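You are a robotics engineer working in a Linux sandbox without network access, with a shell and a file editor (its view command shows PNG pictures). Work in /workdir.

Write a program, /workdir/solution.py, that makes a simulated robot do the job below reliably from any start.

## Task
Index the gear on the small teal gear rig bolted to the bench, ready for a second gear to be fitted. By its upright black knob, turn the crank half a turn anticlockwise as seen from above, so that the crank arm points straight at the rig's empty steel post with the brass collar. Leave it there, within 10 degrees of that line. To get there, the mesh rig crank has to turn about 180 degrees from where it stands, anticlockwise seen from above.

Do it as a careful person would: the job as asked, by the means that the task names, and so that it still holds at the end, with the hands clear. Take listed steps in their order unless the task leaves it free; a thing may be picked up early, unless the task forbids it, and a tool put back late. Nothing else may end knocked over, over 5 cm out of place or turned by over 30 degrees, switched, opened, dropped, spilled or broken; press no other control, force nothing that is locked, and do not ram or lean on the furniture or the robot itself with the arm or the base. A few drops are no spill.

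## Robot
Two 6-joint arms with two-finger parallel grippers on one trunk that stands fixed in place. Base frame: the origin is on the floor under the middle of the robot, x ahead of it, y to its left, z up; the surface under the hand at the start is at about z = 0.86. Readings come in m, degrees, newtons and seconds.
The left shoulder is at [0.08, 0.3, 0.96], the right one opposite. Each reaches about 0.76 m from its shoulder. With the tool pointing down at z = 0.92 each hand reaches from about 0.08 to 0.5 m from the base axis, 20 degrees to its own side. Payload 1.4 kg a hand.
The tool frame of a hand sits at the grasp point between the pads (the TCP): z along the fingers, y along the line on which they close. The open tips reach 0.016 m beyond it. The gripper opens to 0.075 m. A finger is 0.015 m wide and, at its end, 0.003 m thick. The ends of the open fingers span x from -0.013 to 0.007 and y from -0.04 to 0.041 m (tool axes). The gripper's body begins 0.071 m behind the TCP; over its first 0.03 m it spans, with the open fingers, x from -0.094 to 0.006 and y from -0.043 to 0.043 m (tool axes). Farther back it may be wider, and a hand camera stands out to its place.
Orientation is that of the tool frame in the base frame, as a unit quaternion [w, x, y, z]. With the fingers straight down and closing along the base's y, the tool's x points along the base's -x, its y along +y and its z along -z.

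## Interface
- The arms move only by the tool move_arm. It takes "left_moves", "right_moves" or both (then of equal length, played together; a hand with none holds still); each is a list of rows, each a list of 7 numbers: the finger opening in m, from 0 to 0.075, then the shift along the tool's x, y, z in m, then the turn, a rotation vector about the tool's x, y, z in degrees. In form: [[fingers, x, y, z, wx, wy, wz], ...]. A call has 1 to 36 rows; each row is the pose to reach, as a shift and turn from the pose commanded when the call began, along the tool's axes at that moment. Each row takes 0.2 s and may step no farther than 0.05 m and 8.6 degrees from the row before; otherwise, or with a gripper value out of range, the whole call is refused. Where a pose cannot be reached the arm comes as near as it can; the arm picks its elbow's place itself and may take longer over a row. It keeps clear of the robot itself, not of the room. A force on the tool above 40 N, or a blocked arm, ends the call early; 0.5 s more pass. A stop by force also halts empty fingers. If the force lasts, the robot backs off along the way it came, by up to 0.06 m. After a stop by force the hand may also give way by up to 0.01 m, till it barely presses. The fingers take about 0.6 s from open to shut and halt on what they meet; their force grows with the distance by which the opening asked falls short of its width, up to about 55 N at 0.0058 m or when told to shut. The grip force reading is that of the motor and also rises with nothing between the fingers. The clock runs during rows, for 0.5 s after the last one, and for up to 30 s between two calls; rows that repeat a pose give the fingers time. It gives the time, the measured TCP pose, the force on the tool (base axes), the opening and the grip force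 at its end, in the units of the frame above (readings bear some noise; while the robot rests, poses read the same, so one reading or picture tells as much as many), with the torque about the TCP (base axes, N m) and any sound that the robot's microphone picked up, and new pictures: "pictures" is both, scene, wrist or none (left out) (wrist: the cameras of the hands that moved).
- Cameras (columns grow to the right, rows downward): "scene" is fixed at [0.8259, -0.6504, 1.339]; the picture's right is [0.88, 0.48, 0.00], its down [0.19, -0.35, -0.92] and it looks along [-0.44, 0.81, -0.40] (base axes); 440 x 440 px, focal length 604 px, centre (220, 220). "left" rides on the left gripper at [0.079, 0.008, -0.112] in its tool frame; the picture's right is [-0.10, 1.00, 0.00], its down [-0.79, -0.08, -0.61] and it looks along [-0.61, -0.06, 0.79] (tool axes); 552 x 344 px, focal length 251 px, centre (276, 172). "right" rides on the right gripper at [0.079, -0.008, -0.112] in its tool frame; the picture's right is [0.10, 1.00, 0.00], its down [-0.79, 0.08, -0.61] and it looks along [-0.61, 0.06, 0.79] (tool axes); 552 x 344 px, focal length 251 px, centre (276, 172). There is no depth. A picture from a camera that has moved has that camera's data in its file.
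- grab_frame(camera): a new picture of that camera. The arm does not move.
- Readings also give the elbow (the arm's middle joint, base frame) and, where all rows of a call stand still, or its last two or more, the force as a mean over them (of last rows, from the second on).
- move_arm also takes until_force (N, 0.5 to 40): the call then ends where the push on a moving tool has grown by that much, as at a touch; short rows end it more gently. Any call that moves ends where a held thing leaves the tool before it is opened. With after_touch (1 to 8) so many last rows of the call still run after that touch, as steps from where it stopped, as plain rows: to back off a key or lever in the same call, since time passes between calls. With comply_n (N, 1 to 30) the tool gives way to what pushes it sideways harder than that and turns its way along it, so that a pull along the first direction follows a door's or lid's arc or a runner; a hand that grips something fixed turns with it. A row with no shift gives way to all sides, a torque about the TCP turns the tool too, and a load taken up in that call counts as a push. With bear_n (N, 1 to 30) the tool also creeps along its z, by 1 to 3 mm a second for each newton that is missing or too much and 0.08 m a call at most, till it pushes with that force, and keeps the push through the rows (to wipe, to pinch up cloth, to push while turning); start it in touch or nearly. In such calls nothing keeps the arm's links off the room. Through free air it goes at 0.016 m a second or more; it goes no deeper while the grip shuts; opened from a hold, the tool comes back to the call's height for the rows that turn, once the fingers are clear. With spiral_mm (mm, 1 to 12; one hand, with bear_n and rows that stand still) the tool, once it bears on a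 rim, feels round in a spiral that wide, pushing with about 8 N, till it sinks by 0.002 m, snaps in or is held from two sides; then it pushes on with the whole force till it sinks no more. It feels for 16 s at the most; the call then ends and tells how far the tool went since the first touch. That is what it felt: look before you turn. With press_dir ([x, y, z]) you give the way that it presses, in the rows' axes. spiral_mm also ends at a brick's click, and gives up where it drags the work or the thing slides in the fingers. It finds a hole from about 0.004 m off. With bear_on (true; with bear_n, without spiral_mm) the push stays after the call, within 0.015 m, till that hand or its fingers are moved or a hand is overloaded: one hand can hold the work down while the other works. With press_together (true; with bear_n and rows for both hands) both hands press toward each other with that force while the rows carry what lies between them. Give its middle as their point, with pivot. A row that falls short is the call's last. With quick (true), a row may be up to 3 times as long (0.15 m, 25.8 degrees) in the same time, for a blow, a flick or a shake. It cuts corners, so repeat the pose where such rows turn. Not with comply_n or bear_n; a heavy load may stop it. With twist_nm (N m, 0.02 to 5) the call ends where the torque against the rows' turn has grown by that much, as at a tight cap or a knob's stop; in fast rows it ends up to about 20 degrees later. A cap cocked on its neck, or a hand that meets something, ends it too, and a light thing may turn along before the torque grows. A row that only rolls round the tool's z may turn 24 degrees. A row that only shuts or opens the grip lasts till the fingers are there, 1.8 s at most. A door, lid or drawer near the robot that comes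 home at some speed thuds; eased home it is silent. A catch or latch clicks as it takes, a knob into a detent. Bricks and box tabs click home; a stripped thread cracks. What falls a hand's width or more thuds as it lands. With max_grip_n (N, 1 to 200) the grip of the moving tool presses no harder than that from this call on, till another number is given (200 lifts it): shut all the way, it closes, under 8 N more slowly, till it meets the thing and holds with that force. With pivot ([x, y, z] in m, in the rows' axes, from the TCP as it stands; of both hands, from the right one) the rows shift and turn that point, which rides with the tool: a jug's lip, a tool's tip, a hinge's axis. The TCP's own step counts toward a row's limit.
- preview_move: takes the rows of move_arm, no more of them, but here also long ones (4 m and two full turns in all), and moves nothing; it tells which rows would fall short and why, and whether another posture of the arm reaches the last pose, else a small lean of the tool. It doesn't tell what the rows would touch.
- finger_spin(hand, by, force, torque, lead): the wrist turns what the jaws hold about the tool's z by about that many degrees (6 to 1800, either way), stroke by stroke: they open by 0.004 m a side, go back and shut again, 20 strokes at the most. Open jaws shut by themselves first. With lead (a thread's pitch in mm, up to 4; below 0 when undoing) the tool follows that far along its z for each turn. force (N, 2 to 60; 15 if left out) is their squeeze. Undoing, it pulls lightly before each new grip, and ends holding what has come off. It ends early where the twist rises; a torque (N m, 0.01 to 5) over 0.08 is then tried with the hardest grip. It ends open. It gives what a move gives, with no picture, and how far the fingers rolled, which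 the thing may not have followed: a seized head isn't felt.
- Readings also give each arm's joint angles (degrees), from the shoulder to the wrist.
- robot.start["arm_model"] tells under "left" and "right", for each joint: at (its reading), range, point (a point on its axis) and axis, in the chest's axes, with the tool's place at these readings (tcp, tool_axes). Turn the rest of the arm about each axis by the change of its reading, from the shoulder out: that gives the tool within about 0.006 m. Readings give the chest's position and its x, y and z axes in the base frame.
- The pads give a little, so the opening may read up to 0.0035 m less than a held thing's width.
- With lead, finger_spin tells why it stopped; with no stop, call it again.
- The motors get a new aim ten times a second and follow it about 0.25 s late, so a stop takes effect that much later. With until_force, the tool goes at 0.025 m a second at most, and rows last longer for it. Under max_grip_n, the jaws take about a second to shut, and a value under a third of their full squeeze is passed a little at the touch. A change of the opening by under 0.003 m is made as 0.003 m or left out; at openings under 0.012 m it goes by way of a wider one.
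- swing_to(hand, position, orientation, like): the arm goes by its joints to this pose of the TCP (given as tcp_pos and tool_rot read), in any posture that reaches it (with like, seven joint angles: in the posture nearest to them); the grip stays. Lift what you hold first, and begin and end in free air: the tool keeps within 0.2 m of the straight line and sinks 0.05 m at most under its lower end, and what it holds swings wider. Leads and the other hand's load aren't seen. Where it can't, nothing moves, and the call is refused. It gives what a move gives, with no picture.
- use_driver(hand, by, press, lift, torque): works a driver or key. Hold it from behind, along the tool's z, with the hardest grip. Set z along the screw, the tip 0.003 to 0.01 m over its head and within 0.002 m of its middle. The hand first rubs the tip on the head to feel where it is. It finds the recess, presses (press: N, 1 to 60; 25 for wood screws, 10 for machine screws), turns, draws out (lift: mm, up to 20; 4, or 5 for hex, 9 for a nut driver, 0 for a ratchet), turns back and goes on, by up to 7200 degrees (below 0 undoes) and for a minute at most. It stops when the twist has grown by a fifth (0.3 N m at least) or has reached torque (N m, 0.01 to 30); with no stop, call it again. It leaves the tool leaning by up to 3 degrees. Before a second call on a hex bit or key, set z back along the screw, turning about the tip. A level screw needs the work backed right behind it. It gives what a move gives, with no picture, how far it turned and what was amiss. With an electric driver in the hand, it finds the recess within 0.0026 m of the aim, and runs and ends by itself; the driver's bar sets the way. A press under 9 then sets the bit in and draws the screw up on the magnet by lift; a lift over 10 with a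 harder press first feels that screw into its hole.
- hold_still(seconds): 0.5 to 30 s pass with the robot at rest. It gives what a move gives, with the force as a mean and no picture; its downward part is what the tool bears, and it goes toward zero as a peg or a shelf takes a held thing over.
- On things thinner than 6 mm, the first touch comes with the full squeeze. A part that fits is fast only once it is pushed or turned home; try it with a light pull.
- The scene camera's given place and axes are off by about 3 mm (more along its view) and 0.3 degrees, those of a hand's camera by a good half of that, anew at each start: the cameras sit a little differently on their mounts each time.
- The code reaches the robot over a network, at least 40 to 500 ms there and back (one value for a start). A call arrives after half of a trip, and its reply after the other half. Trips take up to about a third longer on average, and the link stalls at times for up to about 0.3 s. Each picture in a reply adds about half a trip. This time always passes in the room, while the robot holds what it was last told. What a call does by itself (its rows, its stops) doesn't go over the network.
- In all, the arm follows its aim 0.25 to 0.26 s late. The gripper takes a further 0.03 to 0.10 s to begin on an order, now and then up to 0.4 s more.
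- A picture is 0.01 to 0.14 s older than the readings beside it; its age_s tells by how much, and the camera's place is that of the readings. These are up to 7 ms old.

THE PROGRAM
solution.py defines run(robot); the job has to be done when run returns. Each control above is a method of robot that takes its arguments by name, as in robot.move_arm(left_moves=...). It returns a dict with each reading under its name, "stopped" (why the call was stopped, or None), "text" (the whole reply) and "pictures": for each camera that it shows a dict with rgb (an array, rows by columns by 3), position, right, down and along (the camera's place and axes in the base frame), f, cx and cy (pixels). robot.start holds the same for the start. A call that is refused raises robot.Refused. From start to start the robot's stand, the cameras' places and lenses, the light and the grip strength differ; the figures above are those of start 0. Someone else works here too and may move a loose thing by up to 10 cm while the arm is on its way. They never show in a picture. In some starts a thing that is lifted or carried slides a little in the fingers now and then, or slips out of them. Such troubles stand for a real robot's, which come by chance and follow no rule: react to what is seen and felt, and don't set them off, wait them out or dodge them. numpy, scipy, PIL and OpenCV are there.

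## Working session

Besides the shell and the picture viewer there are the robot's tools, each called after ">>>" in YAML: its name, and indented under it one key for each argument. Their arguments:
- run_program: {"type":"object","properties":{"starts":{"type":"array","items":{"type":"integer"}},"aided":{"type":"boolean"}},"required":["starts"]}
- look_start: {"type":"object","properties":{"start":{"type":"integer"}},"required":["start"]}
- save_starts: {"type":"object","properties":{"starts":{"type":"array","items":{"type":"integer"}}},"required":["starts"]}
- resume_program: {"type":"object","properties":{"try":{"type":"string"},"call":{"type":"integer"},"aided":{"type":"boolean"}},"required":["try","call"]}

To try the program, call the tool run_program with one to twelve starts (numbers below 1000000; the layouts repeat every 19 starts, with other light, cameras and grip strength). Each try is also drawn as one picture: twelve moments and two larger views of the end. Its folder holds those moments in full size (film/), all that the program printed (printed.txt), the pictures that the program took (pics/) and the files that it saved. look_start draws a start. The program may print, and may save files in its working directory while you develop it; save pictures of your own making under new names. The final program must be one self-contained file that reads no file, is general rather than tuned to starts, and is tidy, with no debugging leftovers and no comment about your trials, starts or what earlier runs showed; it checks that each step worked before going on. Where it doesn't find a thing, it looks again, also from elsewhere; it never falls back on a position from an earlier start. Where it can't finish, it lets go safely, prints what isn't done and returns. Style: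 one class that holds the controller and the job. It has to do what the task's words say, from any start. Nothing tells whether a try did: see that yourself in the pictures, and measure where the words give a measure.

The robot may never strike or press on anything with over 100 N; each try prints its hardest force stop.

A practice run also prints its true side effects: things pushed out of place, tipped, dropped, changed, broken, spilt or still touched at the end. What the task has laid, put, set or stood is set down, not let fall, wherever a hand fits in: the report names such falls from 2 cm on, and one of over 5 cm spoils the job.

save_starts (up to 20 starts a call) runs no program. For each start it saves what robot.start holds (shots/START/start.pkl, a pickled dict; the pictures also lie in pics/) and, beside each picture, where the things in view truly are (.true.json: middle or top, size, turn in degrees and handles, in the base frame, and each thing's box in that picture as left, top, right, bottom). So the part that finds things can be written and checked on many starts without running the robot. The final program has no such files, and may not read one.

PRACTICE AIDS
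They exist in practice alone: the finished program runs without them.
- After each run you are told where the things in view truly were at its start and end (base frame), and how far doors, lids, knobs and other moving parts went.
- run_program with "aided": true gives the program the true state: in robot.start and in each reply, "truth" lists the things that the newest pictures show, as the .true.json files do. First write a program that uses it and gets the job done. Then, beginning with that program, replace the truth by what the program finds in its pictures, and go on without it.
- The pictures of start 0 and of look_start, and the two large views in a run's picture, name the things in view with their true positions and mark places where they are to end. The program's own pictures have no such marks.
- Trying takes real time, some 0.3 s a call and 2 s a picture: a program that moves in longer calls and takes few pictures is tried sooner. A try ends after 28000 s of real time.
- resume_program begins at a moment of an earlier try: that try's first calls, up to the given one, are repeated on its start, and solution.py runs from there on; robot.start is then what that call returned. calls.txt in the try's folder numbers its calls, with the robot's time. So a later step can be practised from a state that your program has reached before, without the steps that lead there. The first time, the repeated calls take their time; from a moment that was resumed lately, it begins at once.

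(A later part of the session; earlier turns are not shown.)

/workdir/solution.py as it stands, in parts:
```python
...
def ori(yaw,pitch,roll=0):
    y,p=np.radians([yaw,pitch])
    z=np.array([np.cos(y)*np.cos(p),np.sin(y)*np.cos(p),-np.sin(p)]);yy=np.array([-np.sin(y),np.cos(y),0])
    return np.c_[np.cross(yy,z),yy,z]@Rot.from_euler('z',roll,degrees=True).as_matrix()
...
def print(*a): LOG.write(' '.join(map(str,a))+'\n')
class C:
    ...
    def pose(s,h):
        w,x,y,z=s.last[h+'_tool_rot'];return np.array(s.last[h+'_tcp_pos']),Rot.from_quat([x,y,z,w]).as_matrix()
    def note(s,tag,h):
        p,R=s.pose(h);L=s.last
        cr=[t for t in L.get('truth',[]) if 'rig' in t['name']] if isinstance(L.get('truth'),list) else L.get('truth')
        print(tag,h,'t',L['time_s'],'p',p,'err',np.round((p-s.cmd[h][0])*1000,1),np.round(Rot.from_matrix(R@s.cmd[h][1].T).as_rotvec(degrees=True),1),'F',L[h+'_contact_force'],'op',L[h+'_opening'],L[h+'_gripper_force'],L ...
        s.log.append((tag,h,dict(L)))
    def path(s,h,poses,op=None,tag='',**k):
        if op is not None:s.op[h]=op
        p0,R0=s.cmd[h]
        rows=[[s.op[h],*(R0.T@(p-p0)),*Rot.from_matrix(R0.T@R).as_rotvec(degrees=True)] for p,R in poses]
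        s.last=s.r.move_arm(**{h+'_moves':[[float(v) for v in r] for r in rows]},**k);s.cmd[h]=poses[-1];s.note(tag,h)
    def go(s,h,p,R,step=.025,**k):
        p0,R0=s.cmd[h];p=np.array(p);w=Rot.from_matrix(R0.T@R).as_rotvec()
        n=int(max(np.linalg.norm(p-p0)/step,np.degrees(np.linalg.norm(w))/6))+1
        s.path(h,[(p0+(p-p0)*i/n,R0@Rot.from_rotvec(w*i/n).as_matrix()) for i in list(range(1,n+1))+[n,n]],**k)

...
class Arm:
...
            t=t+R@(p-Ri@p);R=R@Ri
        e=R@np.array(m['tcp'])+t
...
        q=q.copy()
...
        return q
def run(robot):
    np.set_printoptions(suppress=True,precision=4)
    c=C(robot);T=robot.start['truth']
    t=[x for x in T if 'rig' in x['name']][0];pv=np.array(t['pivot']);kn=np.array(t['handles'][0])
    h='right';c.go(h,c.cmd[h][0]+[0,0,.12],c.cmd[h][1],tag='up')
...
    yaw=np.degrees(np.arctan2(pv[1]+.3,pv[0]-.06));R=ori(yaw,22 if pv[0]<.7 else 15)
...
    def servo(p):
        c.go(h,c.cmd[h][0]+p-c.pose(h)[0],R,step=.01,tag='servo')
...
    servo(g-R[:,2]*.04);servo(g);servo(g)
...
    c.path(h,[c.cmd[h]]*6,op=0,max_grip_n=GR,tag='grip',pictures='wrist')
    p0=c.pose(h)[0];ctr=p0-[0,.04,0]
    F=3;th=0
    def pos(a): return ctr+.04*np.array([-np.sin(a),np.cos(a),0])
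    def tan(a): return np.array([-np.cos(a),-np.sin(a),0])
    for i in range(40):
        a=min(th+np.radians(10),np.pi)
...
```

```bash
cd /workdir; for s in 0 1 2; do echo == $s; grep -E 'EST' runs/005_start$s/dbg.txt; done
```

```text
== 0
EST 5.0 true 2.4 r 43.7 Fc 3 Ft 8.3 Fr 3.5 off [ 2. -5. -4.] 0.021 5.0
EST 7.5 true 4.8 r 43.6 Fc 3.6 Ft 9.6 Fr 2.8 off [ 1. -5. -3.] 0.021 5.4
EST 13.4 true 11.5 r 43.7 Fc 4.7 Ft 4.9 Fr 0.5 off [ 1. -5. -4.] 0.0206 4.5
EST 20.3 true 17.5 r 43.3 Fc 5.1 Ft 9.7 Fr 1.4 off [ 0. -5. -3.] 0.0206 5.9
EST 27.4 true 24.3 r 40.7 Fc 5.3 Ft 9.1 Fr 0.5 off [-0. -3. -3.] 0.021 6.4
EST 36.4 true 31.3 r 39.6 Fc 5.5 Ft 7.8 Fr 1.2 off [-1. -0. -2.] 0.021 5.9
EST 43.1 true 36.9 r 39.3 Fc 5.3 Ft 9.5 Fr 0.8 off [-1.  0. -1.] 0.021 7.1
EST 51.4 true 43.6 r 39.6 Fc 5.6 Ft 8.3 Fr 0.9 off [-1.  1. -1.] 0.021 7.5
EST 57.3 true 48.3 r 40.2 Fc 5.5 Ft 8.0 Fr 0.8 off [-2.  1. -0.] 0.021 7.2
EST 63.5 true 53.0 r 40.8 Fc 5.9 Ft 7.1 Fr 1.7 off [-3.  2.  1.] 0.0213 7.8
EST 67.6 true 56.5 r 41.2 Fc 6.3 Ft 6.2 Fr 2.8 off [-3.  2.  1.] 0.0213 8.5
EST 72.4 true 60.0 r 41.7 Fc 7.1 Ft 7.1 Fr 3.6 off [-3.  4.  2.] 0.0213 8.1
EST 75.3 true 62.1 r 41.9 Fc 7.7 Ft 7.2 Fr 4.7 off [-3.  3.  2.] 0.0213 8.4
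EST 81.5 true 68.6 r 42.2 Fc 8.7 Ft 5.0 Fr 6.8 off [-4.  4.  1.] 0.021 7.6
EST 85.5 true 71.7 r 42.3 Fc 9.1 Ft 6.5 Fr 7.4 off [-4.  5.  1.] 0.0213 8.3
EST 87.4 true 73.2 r 42.1 Fc 9.9 Ft 7.1 Fr 8.8 off [-4.  5.  1.] 0.0213 8.6
EST 89.0 true 74.2 r 41.8 Fc 11.1 Ft 4.5 Fr 12.0 off [-5.  7.  1.] 0.0213 8.1
EST 158.6 true 170.5 r 51.9 Fc 12.4 Ft 5.3 Fr -2.4 off [-9.  2.  6.] 0.0206 5.8
EST 171.2 true 186.0 r 50.3 Fc 10.4 Ft 10.9 Fr -2.6 off [-8.  3.  7.] 0.0213 8.2
EST 182.7 true 199.5 r 46.5 Fc 9.5 Ft 12.6 Fr -3.6 off [-7.  2.  6.] 0.0213 7.6
== 1
EST 7.4 true 3.1 r 44.2 Fc 3 Ft 6.6 Fr 2.1 off [  4. -13.  -3.] 0.02 5.5
EST 12.9 true 9.0 r 43.8 Fc 3.1 Ft 8.9 Fr 2.1 off [  4. -13.  -3.] 0.02 5.0
EST 18.9 true 14.3 r 43.0 Fc 3.6 Ft 13.2 Fr 3.1 off [  3. -11.  -2.] 0.0199 4.6
EST 23.4 true 18.2 r 42.4 Fc 4.0 Ft 12.6 Fr 2.3 off [  3. -10.  -2.] 0.0199 5.3
EST 27.8 true 22.0 r 40.8 Fc 4.7 Ft 12.2 Fr 1.1 off [ 2. -9. -1.] 0.0199 5.2
EST 32.6 true 25.5 r 37.6 Fc 5.4 Ft 10.3 Fr 1.1 off [ 2. -5. -1.] 0.02 5.3
EST 38.1 true 30.1 r 36.7 Fc 6.1 Ft 12.3 Fr 1.2 off [ 2. -4. -1.] 0.0199 4.8
EST 41.3 true 32.3 r 36.1 Fc 6.6 Ft 13.0 Fr 2.1 off [ 1. -3. -0.] 0.0198 4.9
EST 45.2 true 35.0 r 36.1 Fc 7.5 Ft 14.1 Fr 1.4 off [ 1. -3. -0.] 0.0199 5.1
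EST 48.1 true 37.3 r 35.5 Fc 8.4 Ft 14.3 Fr 2.0 off [ 2. -1.  0.] 0.0198 4.2
EST 49.0 true 37.4 r 34.7 Fc 9.4 Ft 10.9 Fr 3.3 off [ 1. -0.  0.] 0.0198 4.1
EST 49.9 true 37.8 r 33.9 Fc 10.8 Ft 5.2 Fr 5.2 off [ 1.  0. -1.] 0.0198 4.8
EST 51.0 true 38.5 r 33.3 Fc 12.2 Ft 9.7 Fr 5.6 off [ 1.  1. -1.] 0.0198 4.4
EST 52.8 true 39.3 r 32.3 Fc 13.6 Ft 5.6 Fr 7.2 off [ 1.  2. -0.] 0.0198 4.1
EST 54.1 true 40.2 r 31.6 Fc 14.8 Ft 3.4 Fr 8.8 off [ 1.  3. -1.] 0.0198 4.8
EST 55.8 true 42.1 r 30.8 Fc 16.2 Ft 0.2 Fr 10.7 off [ 1.  4. -2.] 0.0198 4.7
EST 57.3 true 42.6 r 30.0 Fc 17.4 Ft 2.4 Fr 11.6 off [ 0.  5. -2.] 0.0198 4.7
EST 57.3 true 42.6 r 28.5 Fc 18.7 Ft -1.6 Fr 14.3 off [ 0.  6. -3.] 0.0198 4.8
EST 56.0 true 42.6 r 27.9 Fc 20.0 Ft -2.7 Fr 15.8 off [ 1.  6. -4.] 0.0198 4.6
EST 55.5 true 42.6 r 28.3 Fc 20.0 Ft -4.1 Fr 14.6 off [ 0.  6. -4.] 0.0198 4.4
EST 55.2 true 42.6 r 28.2 Fc 20.0 Ft -4.9 Fr 15.1 off [ 0.  6. -4.] 0.0198 4.5
EST 55.2 true 42.6 r 28.2 Fc 20.0 Ft -3.9 Fr 14.7 off [ 0.  6. -4.] 0.0198 4.2
EST 55.2 true 42.6 r 28.2 Fc 20.0 Ft -3.9 Fr 15.0 off [ 0.  6. -4.] 0.0198 4.6
EST 55.4 true 42.6 r 28.2 Fc 20.0 Ft 3.1 Fr 13.2 off [ 0.  6. -4.] 0.0198 4.5
EST 55.5 true 42.6 r 28.0 Fc 20.0 Ft 4.1 Fr 13.4 off [ 0.  6. -4.] 0.0198 4.4
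EST 55.5 true 42.7 r 28.0 Fc 20.0 Ft 3.0 Fr 13.4 off [ 0.  6. -4.] 0.0198 4.4
EST 55.5 true 42.7 r 28.0 Fc 20.0 Ft 2.8 Fr 13.0 off [ 0.  6. -4.] 0.0198 4.4
EST 55.5 true 42.7 r 28.0 Fc 20.0 Ft 3.1 Fr 13.4 off [ 0.  6. -4.] 0.0198 4.6
EST 55.5 true 42.7 r 28.0 Fc 20.0 Ft 3.0 Fr 13.4 off [ 0.  6. -4.] 0.0198 4.6
EST 55.5 true 42.7 r 28.0 Fc 20.0 Ft 3.2 Fr 13.3 off [ 0.  6. -4.] 0.0198 4.5
EST 55.5 true 42.7 r 28.0 Fc 20.0 Ft 2.7 Fr 13.3 off [ 0.  6. -4.] 0.0198 4.4
EST 55.5 true 42.7 r 28.0 Fc 20.0 Ft 3.0 Fr 13.4 off [ 0.  6. -4.] 0.0198 4.6
EST 55.5 true 42.7 r 28.0 Fc 20.0 Ft 3.0 Fr 13.6 off [ 0.  6. -4.] 0.0198 4.8
EST 55.5 true 42.7 r 28.0 Fc 20.0 Ft 3.1 Fr 13.3 off [ 0.  6. -4.] 0.0198 4.4
EST 55.5 true 42.7 r 28.0 Fc 20.0 Ft 2.9 Fr 13.5 off [ 0.  6. -4.] 0.0198 4.6
EST 55.5 true 42.7 r 28.0 Fc 20.0 Ft 2.9 Fr 13.4 off [ 0.  6. -4.] 0.0198 4.5
EST 55.5 true 42.8 r 28.0 Fc 20.0 Ft 3.1 Fr 13.5 off [ 0.  6. -4.] 0.0198 5.0
EST 55.5 true 42.8 r 28.0 Fc 20.0 Ft 2.8 Fr 13.2 off [ 0.  6. -4.] 0.0198 4.4
EST 55.6 true 42.8 r 28.1 Fc 20.0 Ft 2.8 Fr 13.7 off [ 0.  6. -4.] 0.0198 4.2
EST 55.6 true 42.8 r 28.1 Fc 20.0 Ft 2.5 Fr 13.5 off [ 0.  6. -4.] 0.0198 4.3
== 2
EST 7.6 true 5.9 r 43.4 Fc 3 Ft 11.6 Fr 2.9 off [ 3. -4. -3.] 0.0203 9.8
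EST 12.5 true 10.2 r 43.3 Fc 3.1 Ft 13.2 Fr 2.5 off [ 3. -4. -3.] 0.0203 9.9
EST 18.0 true 15.4 r 43.3 Fc 3.7 Ft 12.2 Fr 1.5 off [ 3. -4. -3.] 0.0204 10.0
EST 24.0 true 20.2 r 42.5 Fc 4.2 Ft 8.4 Fr 0.7 off [ 3. -3. -2.] 0.0206 11.1
EST 30.2 true 26.6 r 39.9 Fc 4.6 Ft 11.9 Fr -0.2 off [ 2.  0. -2.] 0.0206 11.2
EST 36.4 true 31.3 r 39.4 Fc 5.0 Ft 8.9 Fr 0.5 off [ 2.  1. -1.] 0.0207 11.4
EST 41.5 true 35.1 r 39.0 Fc 5.3 Ft 11.8 Fr 0.0 off [ 2.  1. -1.] 0.0208 12.2
EST 46.1 true 38.9 r 39.1 Fc 5.9 Ft 10.4 Fr 1.1 off [ 1.  2. -0.] 0.0208 12.1
EST 50.6 true 43.1 r 38.6 Fc 6.6 Ft 10.1 Fr 1.0 off [ 1.  3. -0.] 0.0208 12.4
EST 54.8 true 46.8 r 38.3 Fc 7.3 Ft 9.2 Fr 1.1 off [ 1.  3. -1.] 0.0207 12.1
EST 59.0 true 49.4 r 38.3 Fc 8.0 Ft 8.2 Fr 2.4 off [1. 4. 0.] 0.0207 11.7
EST 63.0 true 52.3 r 38.7 Fc 8.8 Ft 6.4 Fr 4.6 off [ 0.  5. -0.] 0.0208 12.3
EST 65.2 true 53.6 r 38.2 Fc 9.6 Ft 7.8 Fr 4.7 off [-0.  6.  1.] 0.0208 12.1
EST 66.4 true 53.8 r 37.7 Fc 10.8 Ft 2.0 Fr 9.2 off [-0.  6.  0.] 0.0208 12.9
EST 67.9 true 53.9 r 36.9 Fc 12.1 Ft 3.5 Fr 10.1 off [-1.  7.  0.] 0.0208 12.9
EST 69.3 true 54.5 r 36.2 Fc 13.4 Ft 1.8 Fr 13.0 off [-1.  9. -0.] 0.0208 13.1
EST 71.1 true 54.9 r 35.7 Fc 14.7 Ft -3.6 Fr 17.8 off [-1. 10. -0.] 0.0208 13.3
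EST 71.8 true 55.0 r 34.8 Fc 16.0 Ft -4.9 Fr 20.1 off [-2. 11. -1.] 0.0208 12.1
EST 72.3 true 54.0 r 33.6 Fc 17.4 Ft -1.4 Fr 19.7 off [-2. 11. -1.] 0.0208 13.4
EST 69.0 true 50.8 r 31.8 Fc 18.9 Ft -2.3 Fr 21.8 off [-2. 13. -2.] 0.0207 11.6
EST 63.3 true 46.7 r 29.8 Fc 20.0 Ft -5.9 Fr 22.5 off [-2. 13. -3.] 0.0207 11.9
EST 61.1 true 46.3 r 30.0 Fc 20.0 Ft -5.0 Fr 19.5 off [-2. 12. -3.] 0.0207 11.2
EST 60.7 true 46.3 r 30.4 Fc 20.0 Ft -0.5 Fr 17.6 off [-2. 12. -3.] 0.0207 11.9
EST 60.0 true 46.3 r 30.8 Fc 20.0 Ft -5.0 Fr 18.9 off [-2. 11. -3.] 0.0207 11.6
EST 60.0 true 46.3 r 31.0 Fc 20.0 Ft 1.2 Fr 16.1 off [-3. 11. -3.] 0.0207 11.2
EST 59.8 true 46.3 r 31.0 Fc 20.0 Ft 1.1 Fr 16.2 off [-2. 11. -3.] 0.0207 11.4
EST 60.0 true 46.3 r 31.0 Fc 20.0 Ft 0.1 Fr 17.1 off [-2. 11. -3.] 0.0207 11.6
EST 60.0 true 46.3 r 31.0 Fc 20.0 Ft -0.2 Fr 17.0 off [-2. 11. -3.] 0.0207 11.6
EST 59.8 true 46.3 r 31.0 Fc 20.0 Ft 0.1 Fr 17.0 off [-2. 11. -3.] 0.0207 11.8
EST 59.8 true 46.3 r 31.0 Fc 20.0 Ft -0.0 Fr 16.8 off [-2. 11. -3.] 0.0207 11.6
EST 59.8 true 46.3 r 31.0 Fc 20.0 Ft 0.1 Fr 16.9 off [-2. 11. -3.] 0.0207 11.6
EST 59.8 true 46.3 r 31.0 Fc 20.0 Ft 0.2 Fr 17.2 off [-2. 11. -3.] 0.0207 11.4
EST 59.7 true 46.3 r 30.9 Fc 20.0 Ft -0.1 Fr 17.0 off [-2. 11. -3.] 0.0207 11.7
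EST 59.7 true 46.3 r 30.9 Fc 20.0 Ft 0.1 Fr 16.7 off [-2. 11. -3.] 0.0207 11.3
EST 59.7 true 46.3 r 30.9 Fc 20.0 Ft 0.2 Fr 17.0 off [-2. 11. -3.] 0.0207 11.2
EST 59.7 true 46.3 r 30.9 Fc 20.0 Ft 0.0 Fr 16.8 off [-2. 11. -3.] 0.0207 11.3
EST 59.7 true 46.3 r 30.9 Fc 20.0 Ft 0.3 Fr 16.8 off [-2. 11. -3.] 0.0207 11.6
EST 59.7 true 46.3 r 30.9 Fc 20.0 Ft 0.2 Fr 16.5 off [-2. 11. -3.] 0.0207 11.6
EST 59.7 true 46.3 r 30.9 Fc 20.0 Ft 0.1 Fr 16.7 off [-2. 11. -3.] 0.0207 11.3
EST 59.7 true 46.3 r 30.9 Fc 20.0 Ft 0.1 Fr 16.5 off [-2. 11. -3.] 0.0207 11.3
```

```bash
cd /workdir; python3 - <<'E'
s=open('solution.py').read()
a=s.index("K=np.array")
s=s[:a]+'''K=np.array([80,80,80,10,10,10.]);IDX=[0,1,3,4,5,6]
class Arm:
    def __init__(s,m,ch):
        s.m=m;s.ch=np.array(ch)
    def fk(s,q):
        m=s.m;R=np.eye(3);t=np.zeros(3);ax=[];pt=[]
        for i,qi in zip(IDX,q):
            a=np.array(m['axis'][i]);p=np.array(m['point'][i]);ax.append(R@a);pt.append(R@p+t)
            Ri=Rot.from_rotvec(a*(qi-np.radians(m['at'][i]))).as_matrix()
            t=t+R@(p-Ri@p);R=R@Ri
        e=R@np.array(m['tcp'])+t
        return e+s.ch,Rot.from_matrix(R@np.array(m['tool_axes']).T).as_matrix(),np.array([np.r_[np.cross(a,e-p),a] for a,p in zip(ax,pt)]).T
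    def ik(s,p,R,q):
        q=q.copy()
        for _ in range(30):
            P,Q,J=s.fk(q);e=np.r_[p-P,Rot.from_matrix(R@Q.T).as_rotvec()]
            q+=np.linalg.solve(J.T@J+1e-6*np.eye(6),J.T@e)
            if np.abs(e).max()<1e-5:break
        return q
def run(robot):
    np.set_printoptions(suppress=True,precision=4)
    c=C(robot);T=robot.start['truth']
    t=[x for x in T if 'rig' in x['name']][0];pv=np.array(t['pivot']);kn=np.array(t['handles'][0])
    h='right';c.go(h,c.cmd[h][0]+[0,0,.12],c.cmd[h][1],tag='up')
    A=Arm(robot.start['arm_model'][h],robot.start['chest position'])
    yaw=np.degrees(np.arctan2(pv[1]+.3,pv[0]-.06));R=ori(yaw,22 if pv[0]<.7 else 15)
    g=kn+[0,0,.002]+R[:,2]*.002
    def servo(p):
        c.go(h,c.cmd[h][0]+p-c.pose(h)[0],R,step=.01,tag='servo')
    def Q(): return np.radians(c.last[h+'_joint angles'])[IDX]
    p=g-R[:,2]*.12+[0,0,.03];x,y,z,w=Rot.from_matrix(R).as_quat()
    c.last=robot.swing_to(hand=h,position=p.tolist(),orientation=[w,x,y,z]);c.cmd[h]=(p,R);c.note('swing',h);print(c.last['text'])
    servo(g-R[:,2]*.04);servo(g);servo(g)
    GR=8 if pv[0]<.7 or pv[1]>-.02 else 20
    c.path(h,[c.cmd[h]]*6,op=0,max_grip_n=GR,tag='grip',pictures='wrist')
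    p0=c.pose(h)[0];ctr=p0-[0,.04,0]
    F=3;th=0
    def pos(a): return ctr+.04*np.array([-np.sin(a),np.cos(a),0])
    def tan(a): return np.array([-np.cos(a),-np.sin(a),0])
    for i in range(40):
        a=min(th+np.radians(10),np.pi)
        p=c.pose(h)[0]+pos(a)-pos(th);p[2]=p0[2]
        q=A.ik(p,R,Q());J=A.fk(q)[2];qc=q+J[:3].T@(F*tan(a))/K
        c.go(h,*A.fk(qc)[:2],step=.008,tag='arc',pictures='wrist' if i%3==2 else 'none')
        p=c.pose(h)[0]-ctr;t2=(np.arctan2(-p[0],p[1])+np.pi/2)%(2*np.pi)-np.pi/2
        f=np.array(c.last.get(h+'_mean force',c.last[h+'_contact_force']))
        tr=[x for x in c.last['truth'] if 'rig' in x['name']][0]
        print('EST',round(np.degrees(t2)),'true',round(tr['now']),'r',round(np.hypot(*p[:2])*1000),'Fc',round(F,1),'Ft',round(-f@tan(np.radians(tr['now'])),1),'Fr',round(f@(pos(np.radians(tr['now']))-ctr)/.04,1),'off',np.round(R.T@(np.array(tr['handles'][0])-c.pose(h)[0])*1000),'z',round(p[2]*1000),c.last[h+'_gripper_force'],c.last[h+'_torque'][2])
        F=float(np.clip(F+np.clip(.2*(np.degrees(a-t2)-2),-2,2),0,20));th=t2
        if th>np.radians(178) or c.last[h+'_opening']<.01:break
    c.go(h,c.pose(h)[0],R,tag='relax',pictures='wrist')
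    c.path(h,[c.cmd[h]]*4,op=.075,tag='open',pictures='wrist')
    c.go(h,c.cmd[h][0]-R[:,2]*.08,R,tag='back',pictures='wrist')
    pickle.dump(c.log,open('log.pkl','wb'))
'''
open('solution.py','w').write(s)
E
```

```text
(no output)
```

>>> run_program:
  starts: [1,2]
  aided: true

```text
start 1: the program ran to its end; ended at 87 s after 49 calls; force stops 0; side effects: none; picture: runs/006_start1/film.png
truly, at the start (base frame, m): mesh rig crank middle [0.71, 0.009, 0.9], turned to 0.0 degrees (shut 0.0, open 360.0); ink pad middle [0.51, -0.4, 0.868], turned -90.0 degrees; 15 mm spanner middle [0.62, 0.405, 0.864], turned -88.0 degrees; steel parts tray middle [0.65, 0.22, 0.871], turned -90.0 degrees; sponge middle [0.655, -0.2, 0.876]; bench scale tare button middle [0.644, -0.465, 0.879], slid to -0.0 (shut 0.0, open 0.002); bench scale middle [0.73, -0.41, 0.869], turned -90.0 degrees; new change gear middle [0.75, 0.35, 0.866], turned -90.0 degrees; steel tender panel middle [0.65, 0.59, 0.861], turned -90.0 degrees; job card middle [0.68, -0.58, 0.861], turned -87.0 degrees
truly, at the end (base frame, m): mesh rig crank middle [0.704, -0.002, 0.9], turned to 121.2 degrees (shut 0.0, open 360.0); sponge middle [0.655, -0.2, 0.876]; thick slide block middle [0.81, 0.038, 0.867], turned -95.0 degrees; 15 mm spanner middle [0.62, 0.405, 0.864], turned -88.0 degrees; thin slide block middle [0.81, 0.1, 0.865], turned -86.0 degrees; steel parts tray middle [0.65, 0.22, 0.871], turned -90.0 degrees; gauge lifting knob middle [0.916, -0.115, 1.041], slid to -0.0 (shut 0.0, open 0.024); weighing dish middle [0.88, -0.26, 0.878], turned -90.0 degrees; let-off valve middle [0.962, 0.005, 0.93], turned to 0.0 degrees (shut 0.0, open 90.0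); test pump lever middle [0.915, 0.097, 1.052], turned to -0.0 degrees (shut 0.0, open 40.0); new change gear middle [0.75, 0.35, 0.866], turned -90.0 degrees; pump ram middle [0.915, 0.18, 0.973], slid to 0.0 (shut 0.0, open 0.032); steel tender panel middle [0.65, 0.59, 0.861], turned -90.0 degrees
truly, parts that move: mesh rig crank turns from 0 (shut) to 360 (open) degrees: 0 at the start, 0 to 127.2 on the way, 121.2 at the end; bench scale tare button slides from 0 (shut) to 2 (open) mm: -0 at the start, -0 to -0 on the way, -0 at the end; test pump lever turns from 0 (shut) to 40 (open) degrees: -0 at the start, -0 to -0 on the way, -0 at the end; pump ram slides from 0 (shut) to 32 (open) mm: 0 at the start, 0 to 0 on the way, 0 at the end; let-off valve turns from 0 (shut) to 90 (open) degrees: 0 at the start, 0 to 0 on the way, 0 at the end; gauge needle turns from 0 (shut) to 350 (open) degrees: -0 at the start, -0 to -0 on the way, -0 at the end; gauge lifting knob slides from 0 (shut) to 24 (open) mm: -0 at the start, -0 to -0 on the way, -0 at the end

start 2: the program ran to its end; ended at 52 s after 33 calls; force stops 0; side effects: none; picture: runs/006_start2/film.png
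truly, at the start (base frame, m): mesh rig crank middle [0.71, -0.041, 0.9], turned to 0.0 degrees (shut 0.0, open 360.0); ink pad middle [0.51, -0.45, 0.868], turned -90.0 degrees; 15 mm spanner middle [0.62, 0.355, 0.864], turned -88.0 degrees; sponge middle [0.655, -0.25, 0.876]; steel parts tray middle [0.65, 0.17, 0.871], turned -90.0 degrees; bench scale tare button middle [0.644, -0.515, 0.879], slid to -0.0 (shut 0.0, open 0.002); steel tender panel middle [0.65, 0.54, 0.861], turned -90.0 degrees; new change gear middle [0.75, 0.3, 0.866], turned -90.0 degrees; bench scale middle [0.73, -0.46, 0.869], turned -90.0 degrees; job card middle [0.68, -0.63, 0.861], turned -87.0 degrees; oily eccentric middle [0.78, 0.52, 0.868], turned -40.0 degrees
truly, at the end (base frame, m): mesh rig crank middle [0.711, -0.055, 0.9], turned to 189.1 degrees (shut 0.0, open 360.0); sponge middle [0.655, -0.25, 0.876]; thick slide block middle [0.81, -0.012, 0.867], turned -95.0 degrees; 15 mm spanner middle [0.62, 0.355, 0.864], turned -88.0 degrees; thin slide block middle [0.81, 0.05, 0.865], turned -86.0 degrees; steel parts tray middle [0.65, 0.17, 0.871], turned -90.0 degrees; gauge lifting knob middle [0.916, -0.165, 1.041], slid to -0.0 (shut 0.0, open 0.024); weighing dish middle [0.88, -0.31, 0.878], turned -90.0 degrees; let-off valve middle [0.962, -0.045, 0.93], turned to 0.0 degrees (shut 0.0, open 90.0); test pump lever middle [0.915, 0.047, 1.052], turned to -0.0 degrees (shut 0.0, open 40.0); steel tender panel middle [0.65, 0.54, 0.861], turned -90.0 degrees; new change gear middle [0.75, 0.3, 0.866], turned -90.0 degrees; pump ram middle [0.915, 0.13, 0.973], slid to 0.0 (shut 0.0, open 0.032); oily eccentric middle [0.78, 0.52, 0.868], turned -40.0 degrees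; degreaser spray middle [1.06, -0.28, 0.995], turned 80.0 degrees
truly, parts that move: mesh rig crank turns from 0 (shut) to 360 (open) degrees: 0 at the start, 0 to 189.2 on the way, 189.1 at the end; bench scale tare button slides from 0 (shut) to 2 (open) mm: -0 at the start, -0 to -0 on the way, -0 at the end; test pump lever turns from 0 (shut) to 40 (open) degrees: -0 at the start, -0 to -0 on the way, -0 at the end; pump ram slides from 0 (shut) to 32 (open) mm: 0 at the start, 0 to 0 on the way, 0 at the end; let-off valve turns from 0 (shut) to 90 (open) degrees: 0 at the start, 0 to 0 on the way, 0 at the end; gauge needle turns from 0 (shut) to 350 (open) degrees: -0 at the start, -0 to -0 on the way, -0 at the end; gauge lifting knob slides from 0 (shut) to 24 (open) mm: -0 at the start, -0 to -0 on the way, -0 at the end; degreaser spray trigger turns from 0 (shut) to 20 (open) degrees: -0 at the start, -0 to -0 on the way, -0 at the end
```

```bash
cd /workdir; for s in 1 2; do echo == $s; grep -E 'EST|^swing' runs/006_start$s/dbg.txt | head -32; done
```

```text
== 1
swing right t 3.6 p [ 0.6071 -0.0063  1.0187] err [ 0.5 -0.3 10.2] [ 0.2 -0.8  0.1] F [-0.3, 0.8, 3.2] op 0.075 0.1 None [] [(0.0, [[0.71, 0.042, 0.946]])]
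EST 6 true 3 r 45 Fc 3 Ft 9.1 Fr 2.9 off [  4. -13.  -3.] z 0 9.9 0.23
EST 12 true 9 r 45 Fc 3.5 Ft 12.7 Fr 3.3 off [  4. -13.  -3.] z -1 9.7 0.19
EST 18 true 16 r 44 Fc 3.9 Ft 13.2 Fr 2.1 off [  4. -12.  -2.] z -1 10.2 0.19
EST 24 true 20 r 43 Fc 4.1 Ft 14.6 Fr 2.0 off [  3. -10.  -1.] z -1 9.4 0.13
EST 29 true 24 r 40 Fc 4.5 Ft 14.6 Fr 1.5 off [ 2. -8.  0.] z -1 9.4 0.13
EST 34 true 28 r 38 Fc 5.1 Ft 13.4 Fr 0.7 off [ 2. -5.  0.] z -1 10.2 0.16
EST 41 true 33 r 37 Fc 5.7 Ft 8.1 Fr 0.4 off [ 2. -4.  1.] z -1 9.5 0.18
EST 46 true 37 r 37 Fc 6.0 Ft 13.6 Fr 0.2 off [ 3. -3.  1.] z -1 9.3 0.14
EST 49 true 40 r 36 Fc 6.7 Ft 16.5 Fr -0.4 off [ 3. -3.  0.] z -1 9.1 0.2
EST 53 true 43 r 36 Fc 7.6 Ft 10.5 Fr 1.2 off [ 3. -2.  1.] z -1 9.5 0.16
EST 60 true 49 r 36 Fc 8.4 Ft 12.3 Fr 0.6 off [ 3. -1.  1.] z -1 9.0 0.1
EST 65 true 53 r 36 Fc 8.7 Ft 12.0 Fr 0.5 off [3. 0. 1.] z 0 9.9 0.2
EST 70 true 57 r 36 Fc 9.3 Ft 13.5 Fr 1.2 off [4. 1. 2.] z 0 9.1 0.04
EST 75 true 60 r 36 Fc 9.7 Ft 11.0 Fr 2.8 off [4. 3. 1.] z 0 9.7 0.08
EST 85 true 69 r 36 Fc 10.4 Ft 10.1 Fr 3.1 off [4. 3. 0.] z 0 9.1 0.1
EST 130 true 116 r 39 Fc 10.1 Ft 7.7 Fr -4.4 off [ 5.  2. -6.] z 0 9.7 0.12
EST 134 true 119 r 39 Fc 8.1 Ft 8.1 Fr 3.0 off [ 6.  2. -6.] z 1 5.7 0.04
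EST 136 true 120 r 40 Fc 8.9 Ft 9.4 Fr 5.7 off [ 6.  3. -6.] z 1 6.3 0.04
EST 137 true 121 r 40 Fc 10.2 Ft 10.3 Fr 9.6 off [ 6.  3. -6.] z 0 6.5 0.11
EST 138 true 121 r 41 Fc 11.5 Ft 11.1 Fr 7.3 off [ 6.  4. -5.] z 1 7.5 0.2
EST 140 true 121 r 41 Fc 12.9 Ft 12.9 Fr 12.6 off [ 6.  5. -6.] z 1 8.5 0.14
EST 141 true 122 r 41 Fc 14.2 Ft 13.0 Fr 9.8 off [ 6.  6. -5.] z 1 8.7 0.21
EST 142 true 122 r 42 Fc 15.5 Ft 15.0 Fr 13.3 off [ 6.  6. -6.] z 1 9.3 0.17
EST 144 true 123 r 42 Fc 16.9 Ft 15.6 Fr 14.4 off [ 6.  7. -6.] z 1 10.5 0.25
EST 145 true 123 r 42 Fc 18.2 Ft 16.7 Fr 16.9 off [ 6.  8. -5.] z 1 10.6 0.26
EST 146 true 124 r 43 Fc 19.6 Ft 17.6 Fr 17.9 off [ 7.  7. -6.] z 1 11.8 0.34
EST 147 true 125 r 43 Fc 20.0 Ft 18.4 Fr 16.8 off [ 7.  8. -6.] z 1 11.1 0.32
EST 147 true 125 r 42 Fc 20.0 Ft 17.7 Fr 14.8 off [ 7.  8. -6.] z 1 11.0 0.28
EST 147 true 126 r 42 Fc 20.0 Ft 18.4 Fr 20.0 off [ 6.  7. -6.] z 1 12.2 0.4
EST 147 true 126 r 42 Fc 20.0 Ft 18.2 Fr 18.2 off [ 6.  7. -6.] z 1 11.8 0.34
EST 148 true 126 r 42 Fc 20.0 Ft 17.6 Fr 13.8 off [ 7.  7. -6.] z 1 12.3 0.32
== 2
swing right t 3.4 p [ 0.6035 -0.0495  1.0157] err [-0.2 -0.3  7.2] [ 0.1 -0.5  0. ] F [2.9, 0.8, 2.5] op 0.075 0.0 None [] [(0.0, [[0.71, -0.008, 0.946]])]
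EST 5 true 2 r 43 Fc 3 Ft 14.9 Fr 5.6 off [-0. -5. -1.] z 0 20.8 0.13
EST 7 true 5 r 44 Fc 3.6 Ft 12.1 Fr 3.2 off [-0. -5. -1.] z 0 20.5 0.16
EST 11 true 9 r 44 Fc 4.7 Ft 13.1 Fr 2.6 off [-1. -5. -1.] z 0 20.8 0.2
EST 16 true 14 r 44 Fc 5.5 Ft 10.8 Fr 0.9 off [-1. -4. -0.] z 0 21.9 0.22
EST 23 true 19 r 43 Fc 6.1 Ft 13.1 Fr 0.4 off [-2. -3.  0.] z -1 21.9 0.2
EST 30 true 25 r 40 Fc 6.5 Ft 11.2 Fr -0.1 off [-2. -1.  1.] z -1 21.7 0.19
EST 39 true 32 r 39 Fc 6.6 Ft 10.0 Fr 0.4 off [-2.  1.  2.] z -1 21.4 0.1
EST 45 true 36 r 39 Fc 6.4 Ft 14.3 Fr 0.2 off [-3.  2.  3.] z -1 22.2 0.14
EST 52 true 42 r 40 Fc 6.9 Ft 12.6 Fr 0.1 off [-3.  3.  3.] z -1 22.2 0.06
EST 60 true 48 r 40 Fc 7.0 Ft 11.6 Fr 0.1 off [-3.  3.  4.] z -1 20.9 0.09
EST 64 true 51 r 41 Fc 7.0 Ft 12.1 Fr 0.2 off [-4.  4.  5.] z -1 20.7 0.08
EST 68 true 55 r 41 Fc 7.7 Ft 11.3 Fr 0.9 off [-4.  5.  5.] z -2 21.9 0.07
EST 75 true 60 r 42 Fc 8.5 Ft 9.8 Fr 2.3 off [-4.  6.  6.] z -2 21.9 0.09
EST 82 true 66 r 44 Fc 8.8 Ft 5.0 Fr 5.9 off [-5.  6.  7.] z -2 21.9 0.12
EST 86 true 70 r 45 Fc 9.0 Ft 9.9 Fr 2.4 off [-5.  6.  7.] z -2 21.7 0.12
EST 90 true 73 r 46 Fc 9.8 Ft 11.6 Fr 1.2 off [-5.  7.  8.] z -2 22.2 0.16
EST 93 true 76 r 46 Fc 10.6 Ft 10.5 Fr 4.1 off [-5.  8.  8.] z -2 22.3 0.18
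EST 139 true 140 r 53 Fc 11.6 Ft 3.7 Fr -6.0 off [-5.  5.  8.] z -2 21.9 0.31
EST 151 true 157 r 54 Fc 9.6 Ft 9.9 Fr -0.6 off [-5.  5. 10.] z -1 21.1 0.11
EST 155 true 162 r 53 Fc 8.8 Ft 12.2 Fr 2.3 off [-5.  5.  9.] z -1 22.2 0.22
EST 161 true 168 r 51 Fc 9.6 Ft 14.4 Fr 2.1 off [-4.  5.  9.] z -1 22.1 0.16
EST 168 true 176 r 50 Fc 10.1 Ft 15.5 Fr 1.0 off [-4.  4.  8.] z -1 21.6 0.19
EST 175 true 184 r 48 Fc 10.3 Ft 14.3 Fr -0.4 off [-3.  4.  7.] z -1 22.3 0.07
EST 180 true 189 r 46 Fc 10.5 Ft 12.7 Fr -1.1 off [-3.  3.  5.] z 0 22.0 0.15
```

```bash
cd /workdir; python3 - <<'E'
import pickle,numpy as np
from PIL import Image,ImageDraw
W=Image.new('RGB',(8*200,2*280))
for j,s in enumerate((1,2)):
    L=[(t,d) for t,h,d in pickle.load(open(f'runs/006_start{s}/log.pkl','rb')) if d.get('pictures') and t in('grip','arc')][:9]
    del L[1]
    for i,(t,d) in enumerate(L):
        im=Image.fromarray(d['pictures']['right']['rgb']).crop((226,90,326,230)).resize((200,280),Image.BICUBIC)
        ImageDraw.Draw(im).text((3,3),str([x for x in d['truth'] if 'rig' in x['name']][0]['now']),fill=(255,0,0));W.paste(im,(200*i,280*j))
W.save('/tmp/m.png')
E
ls runs/006_start1/film
```

```text
00_0s.png
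01_7s.png
02_22s.png
03_29s.png
04_35s.png
05_42s.png
06_53s.png
07_60s.png
08_66s.png
09_71s.png
10_82s.png
11_87s.png
```

View /tmp/m.png

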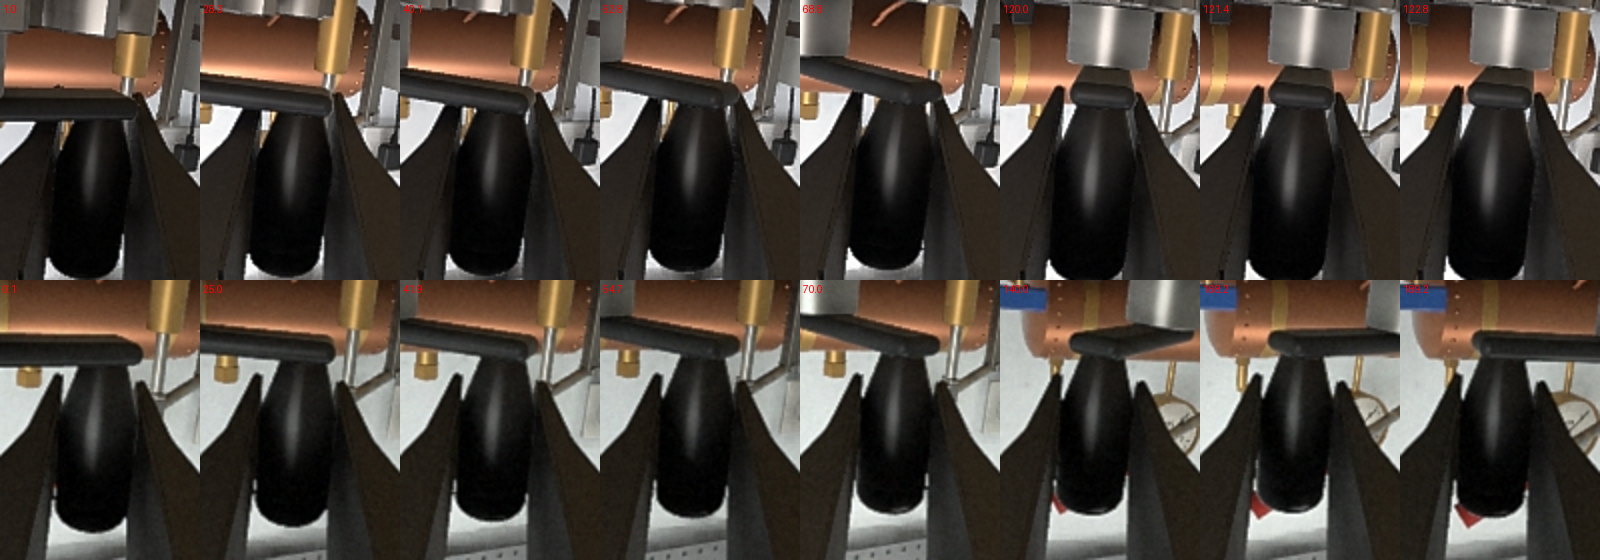

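View /workdir/runs/006_start1/film.png

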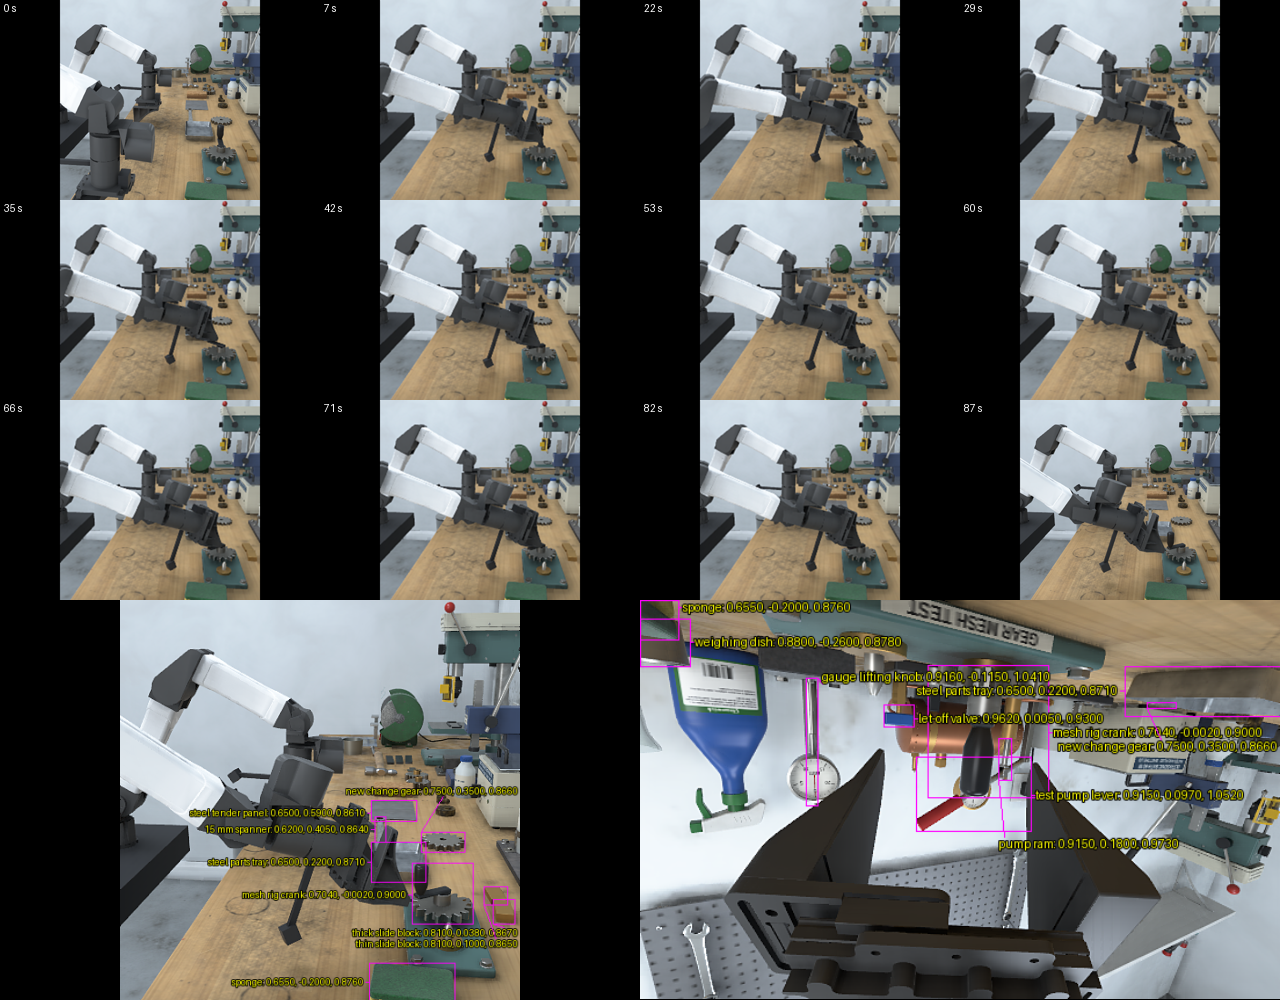

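```bash
cd /workdir; python3 - <<'E'
from PIL import Image,ImageDraw
import numpy as np
def crop(f,b,z):
    im=Image.open(f).convert('RGB').crop(b);im=im.resize((im.width*z,im.height*z),Image.BICUBIC)
    im=Image.fromarray((255*(np.array(im)/255)**.7).astype('uint8'));d=ImageDraw.Draw(im)
    for x in range(-(-b[0]//20)*20,b[2],20): d.line([((x-b[0])*z,0),((x-b[0])*z,6)],fill='red');d.text(((x-b[0])*z+2,6),str(x),fill='red')
    for y in range(-(-b[1]//20)*20,b[3],20): d.line([(0,(y-b[1])*z),(6,(y-b[1])*z)],fill='red');d.text((8,(y-b[1])*z-4),str(y),fill='red')
    return im
W=Image.new('RGB',(1500,1130))
W.paste(crop('runs/003_start0/pics/009_right.png',(70,0,350,210),3),(0,0))
W.paste(crop('runs/002_start0/pics/014_right.png',(290,0,500,210),3),(860,0))
W.paste(crop('runs/002_start0/pics/010_right.png',(170,25,365,185),3),(0,640))
W.paste(crop('runs/002_start0/pics/003_left.png',(160,0,380,120),4),(600,640))
W.save('/tmp/m.png')
E
```

```text
(no output)
```

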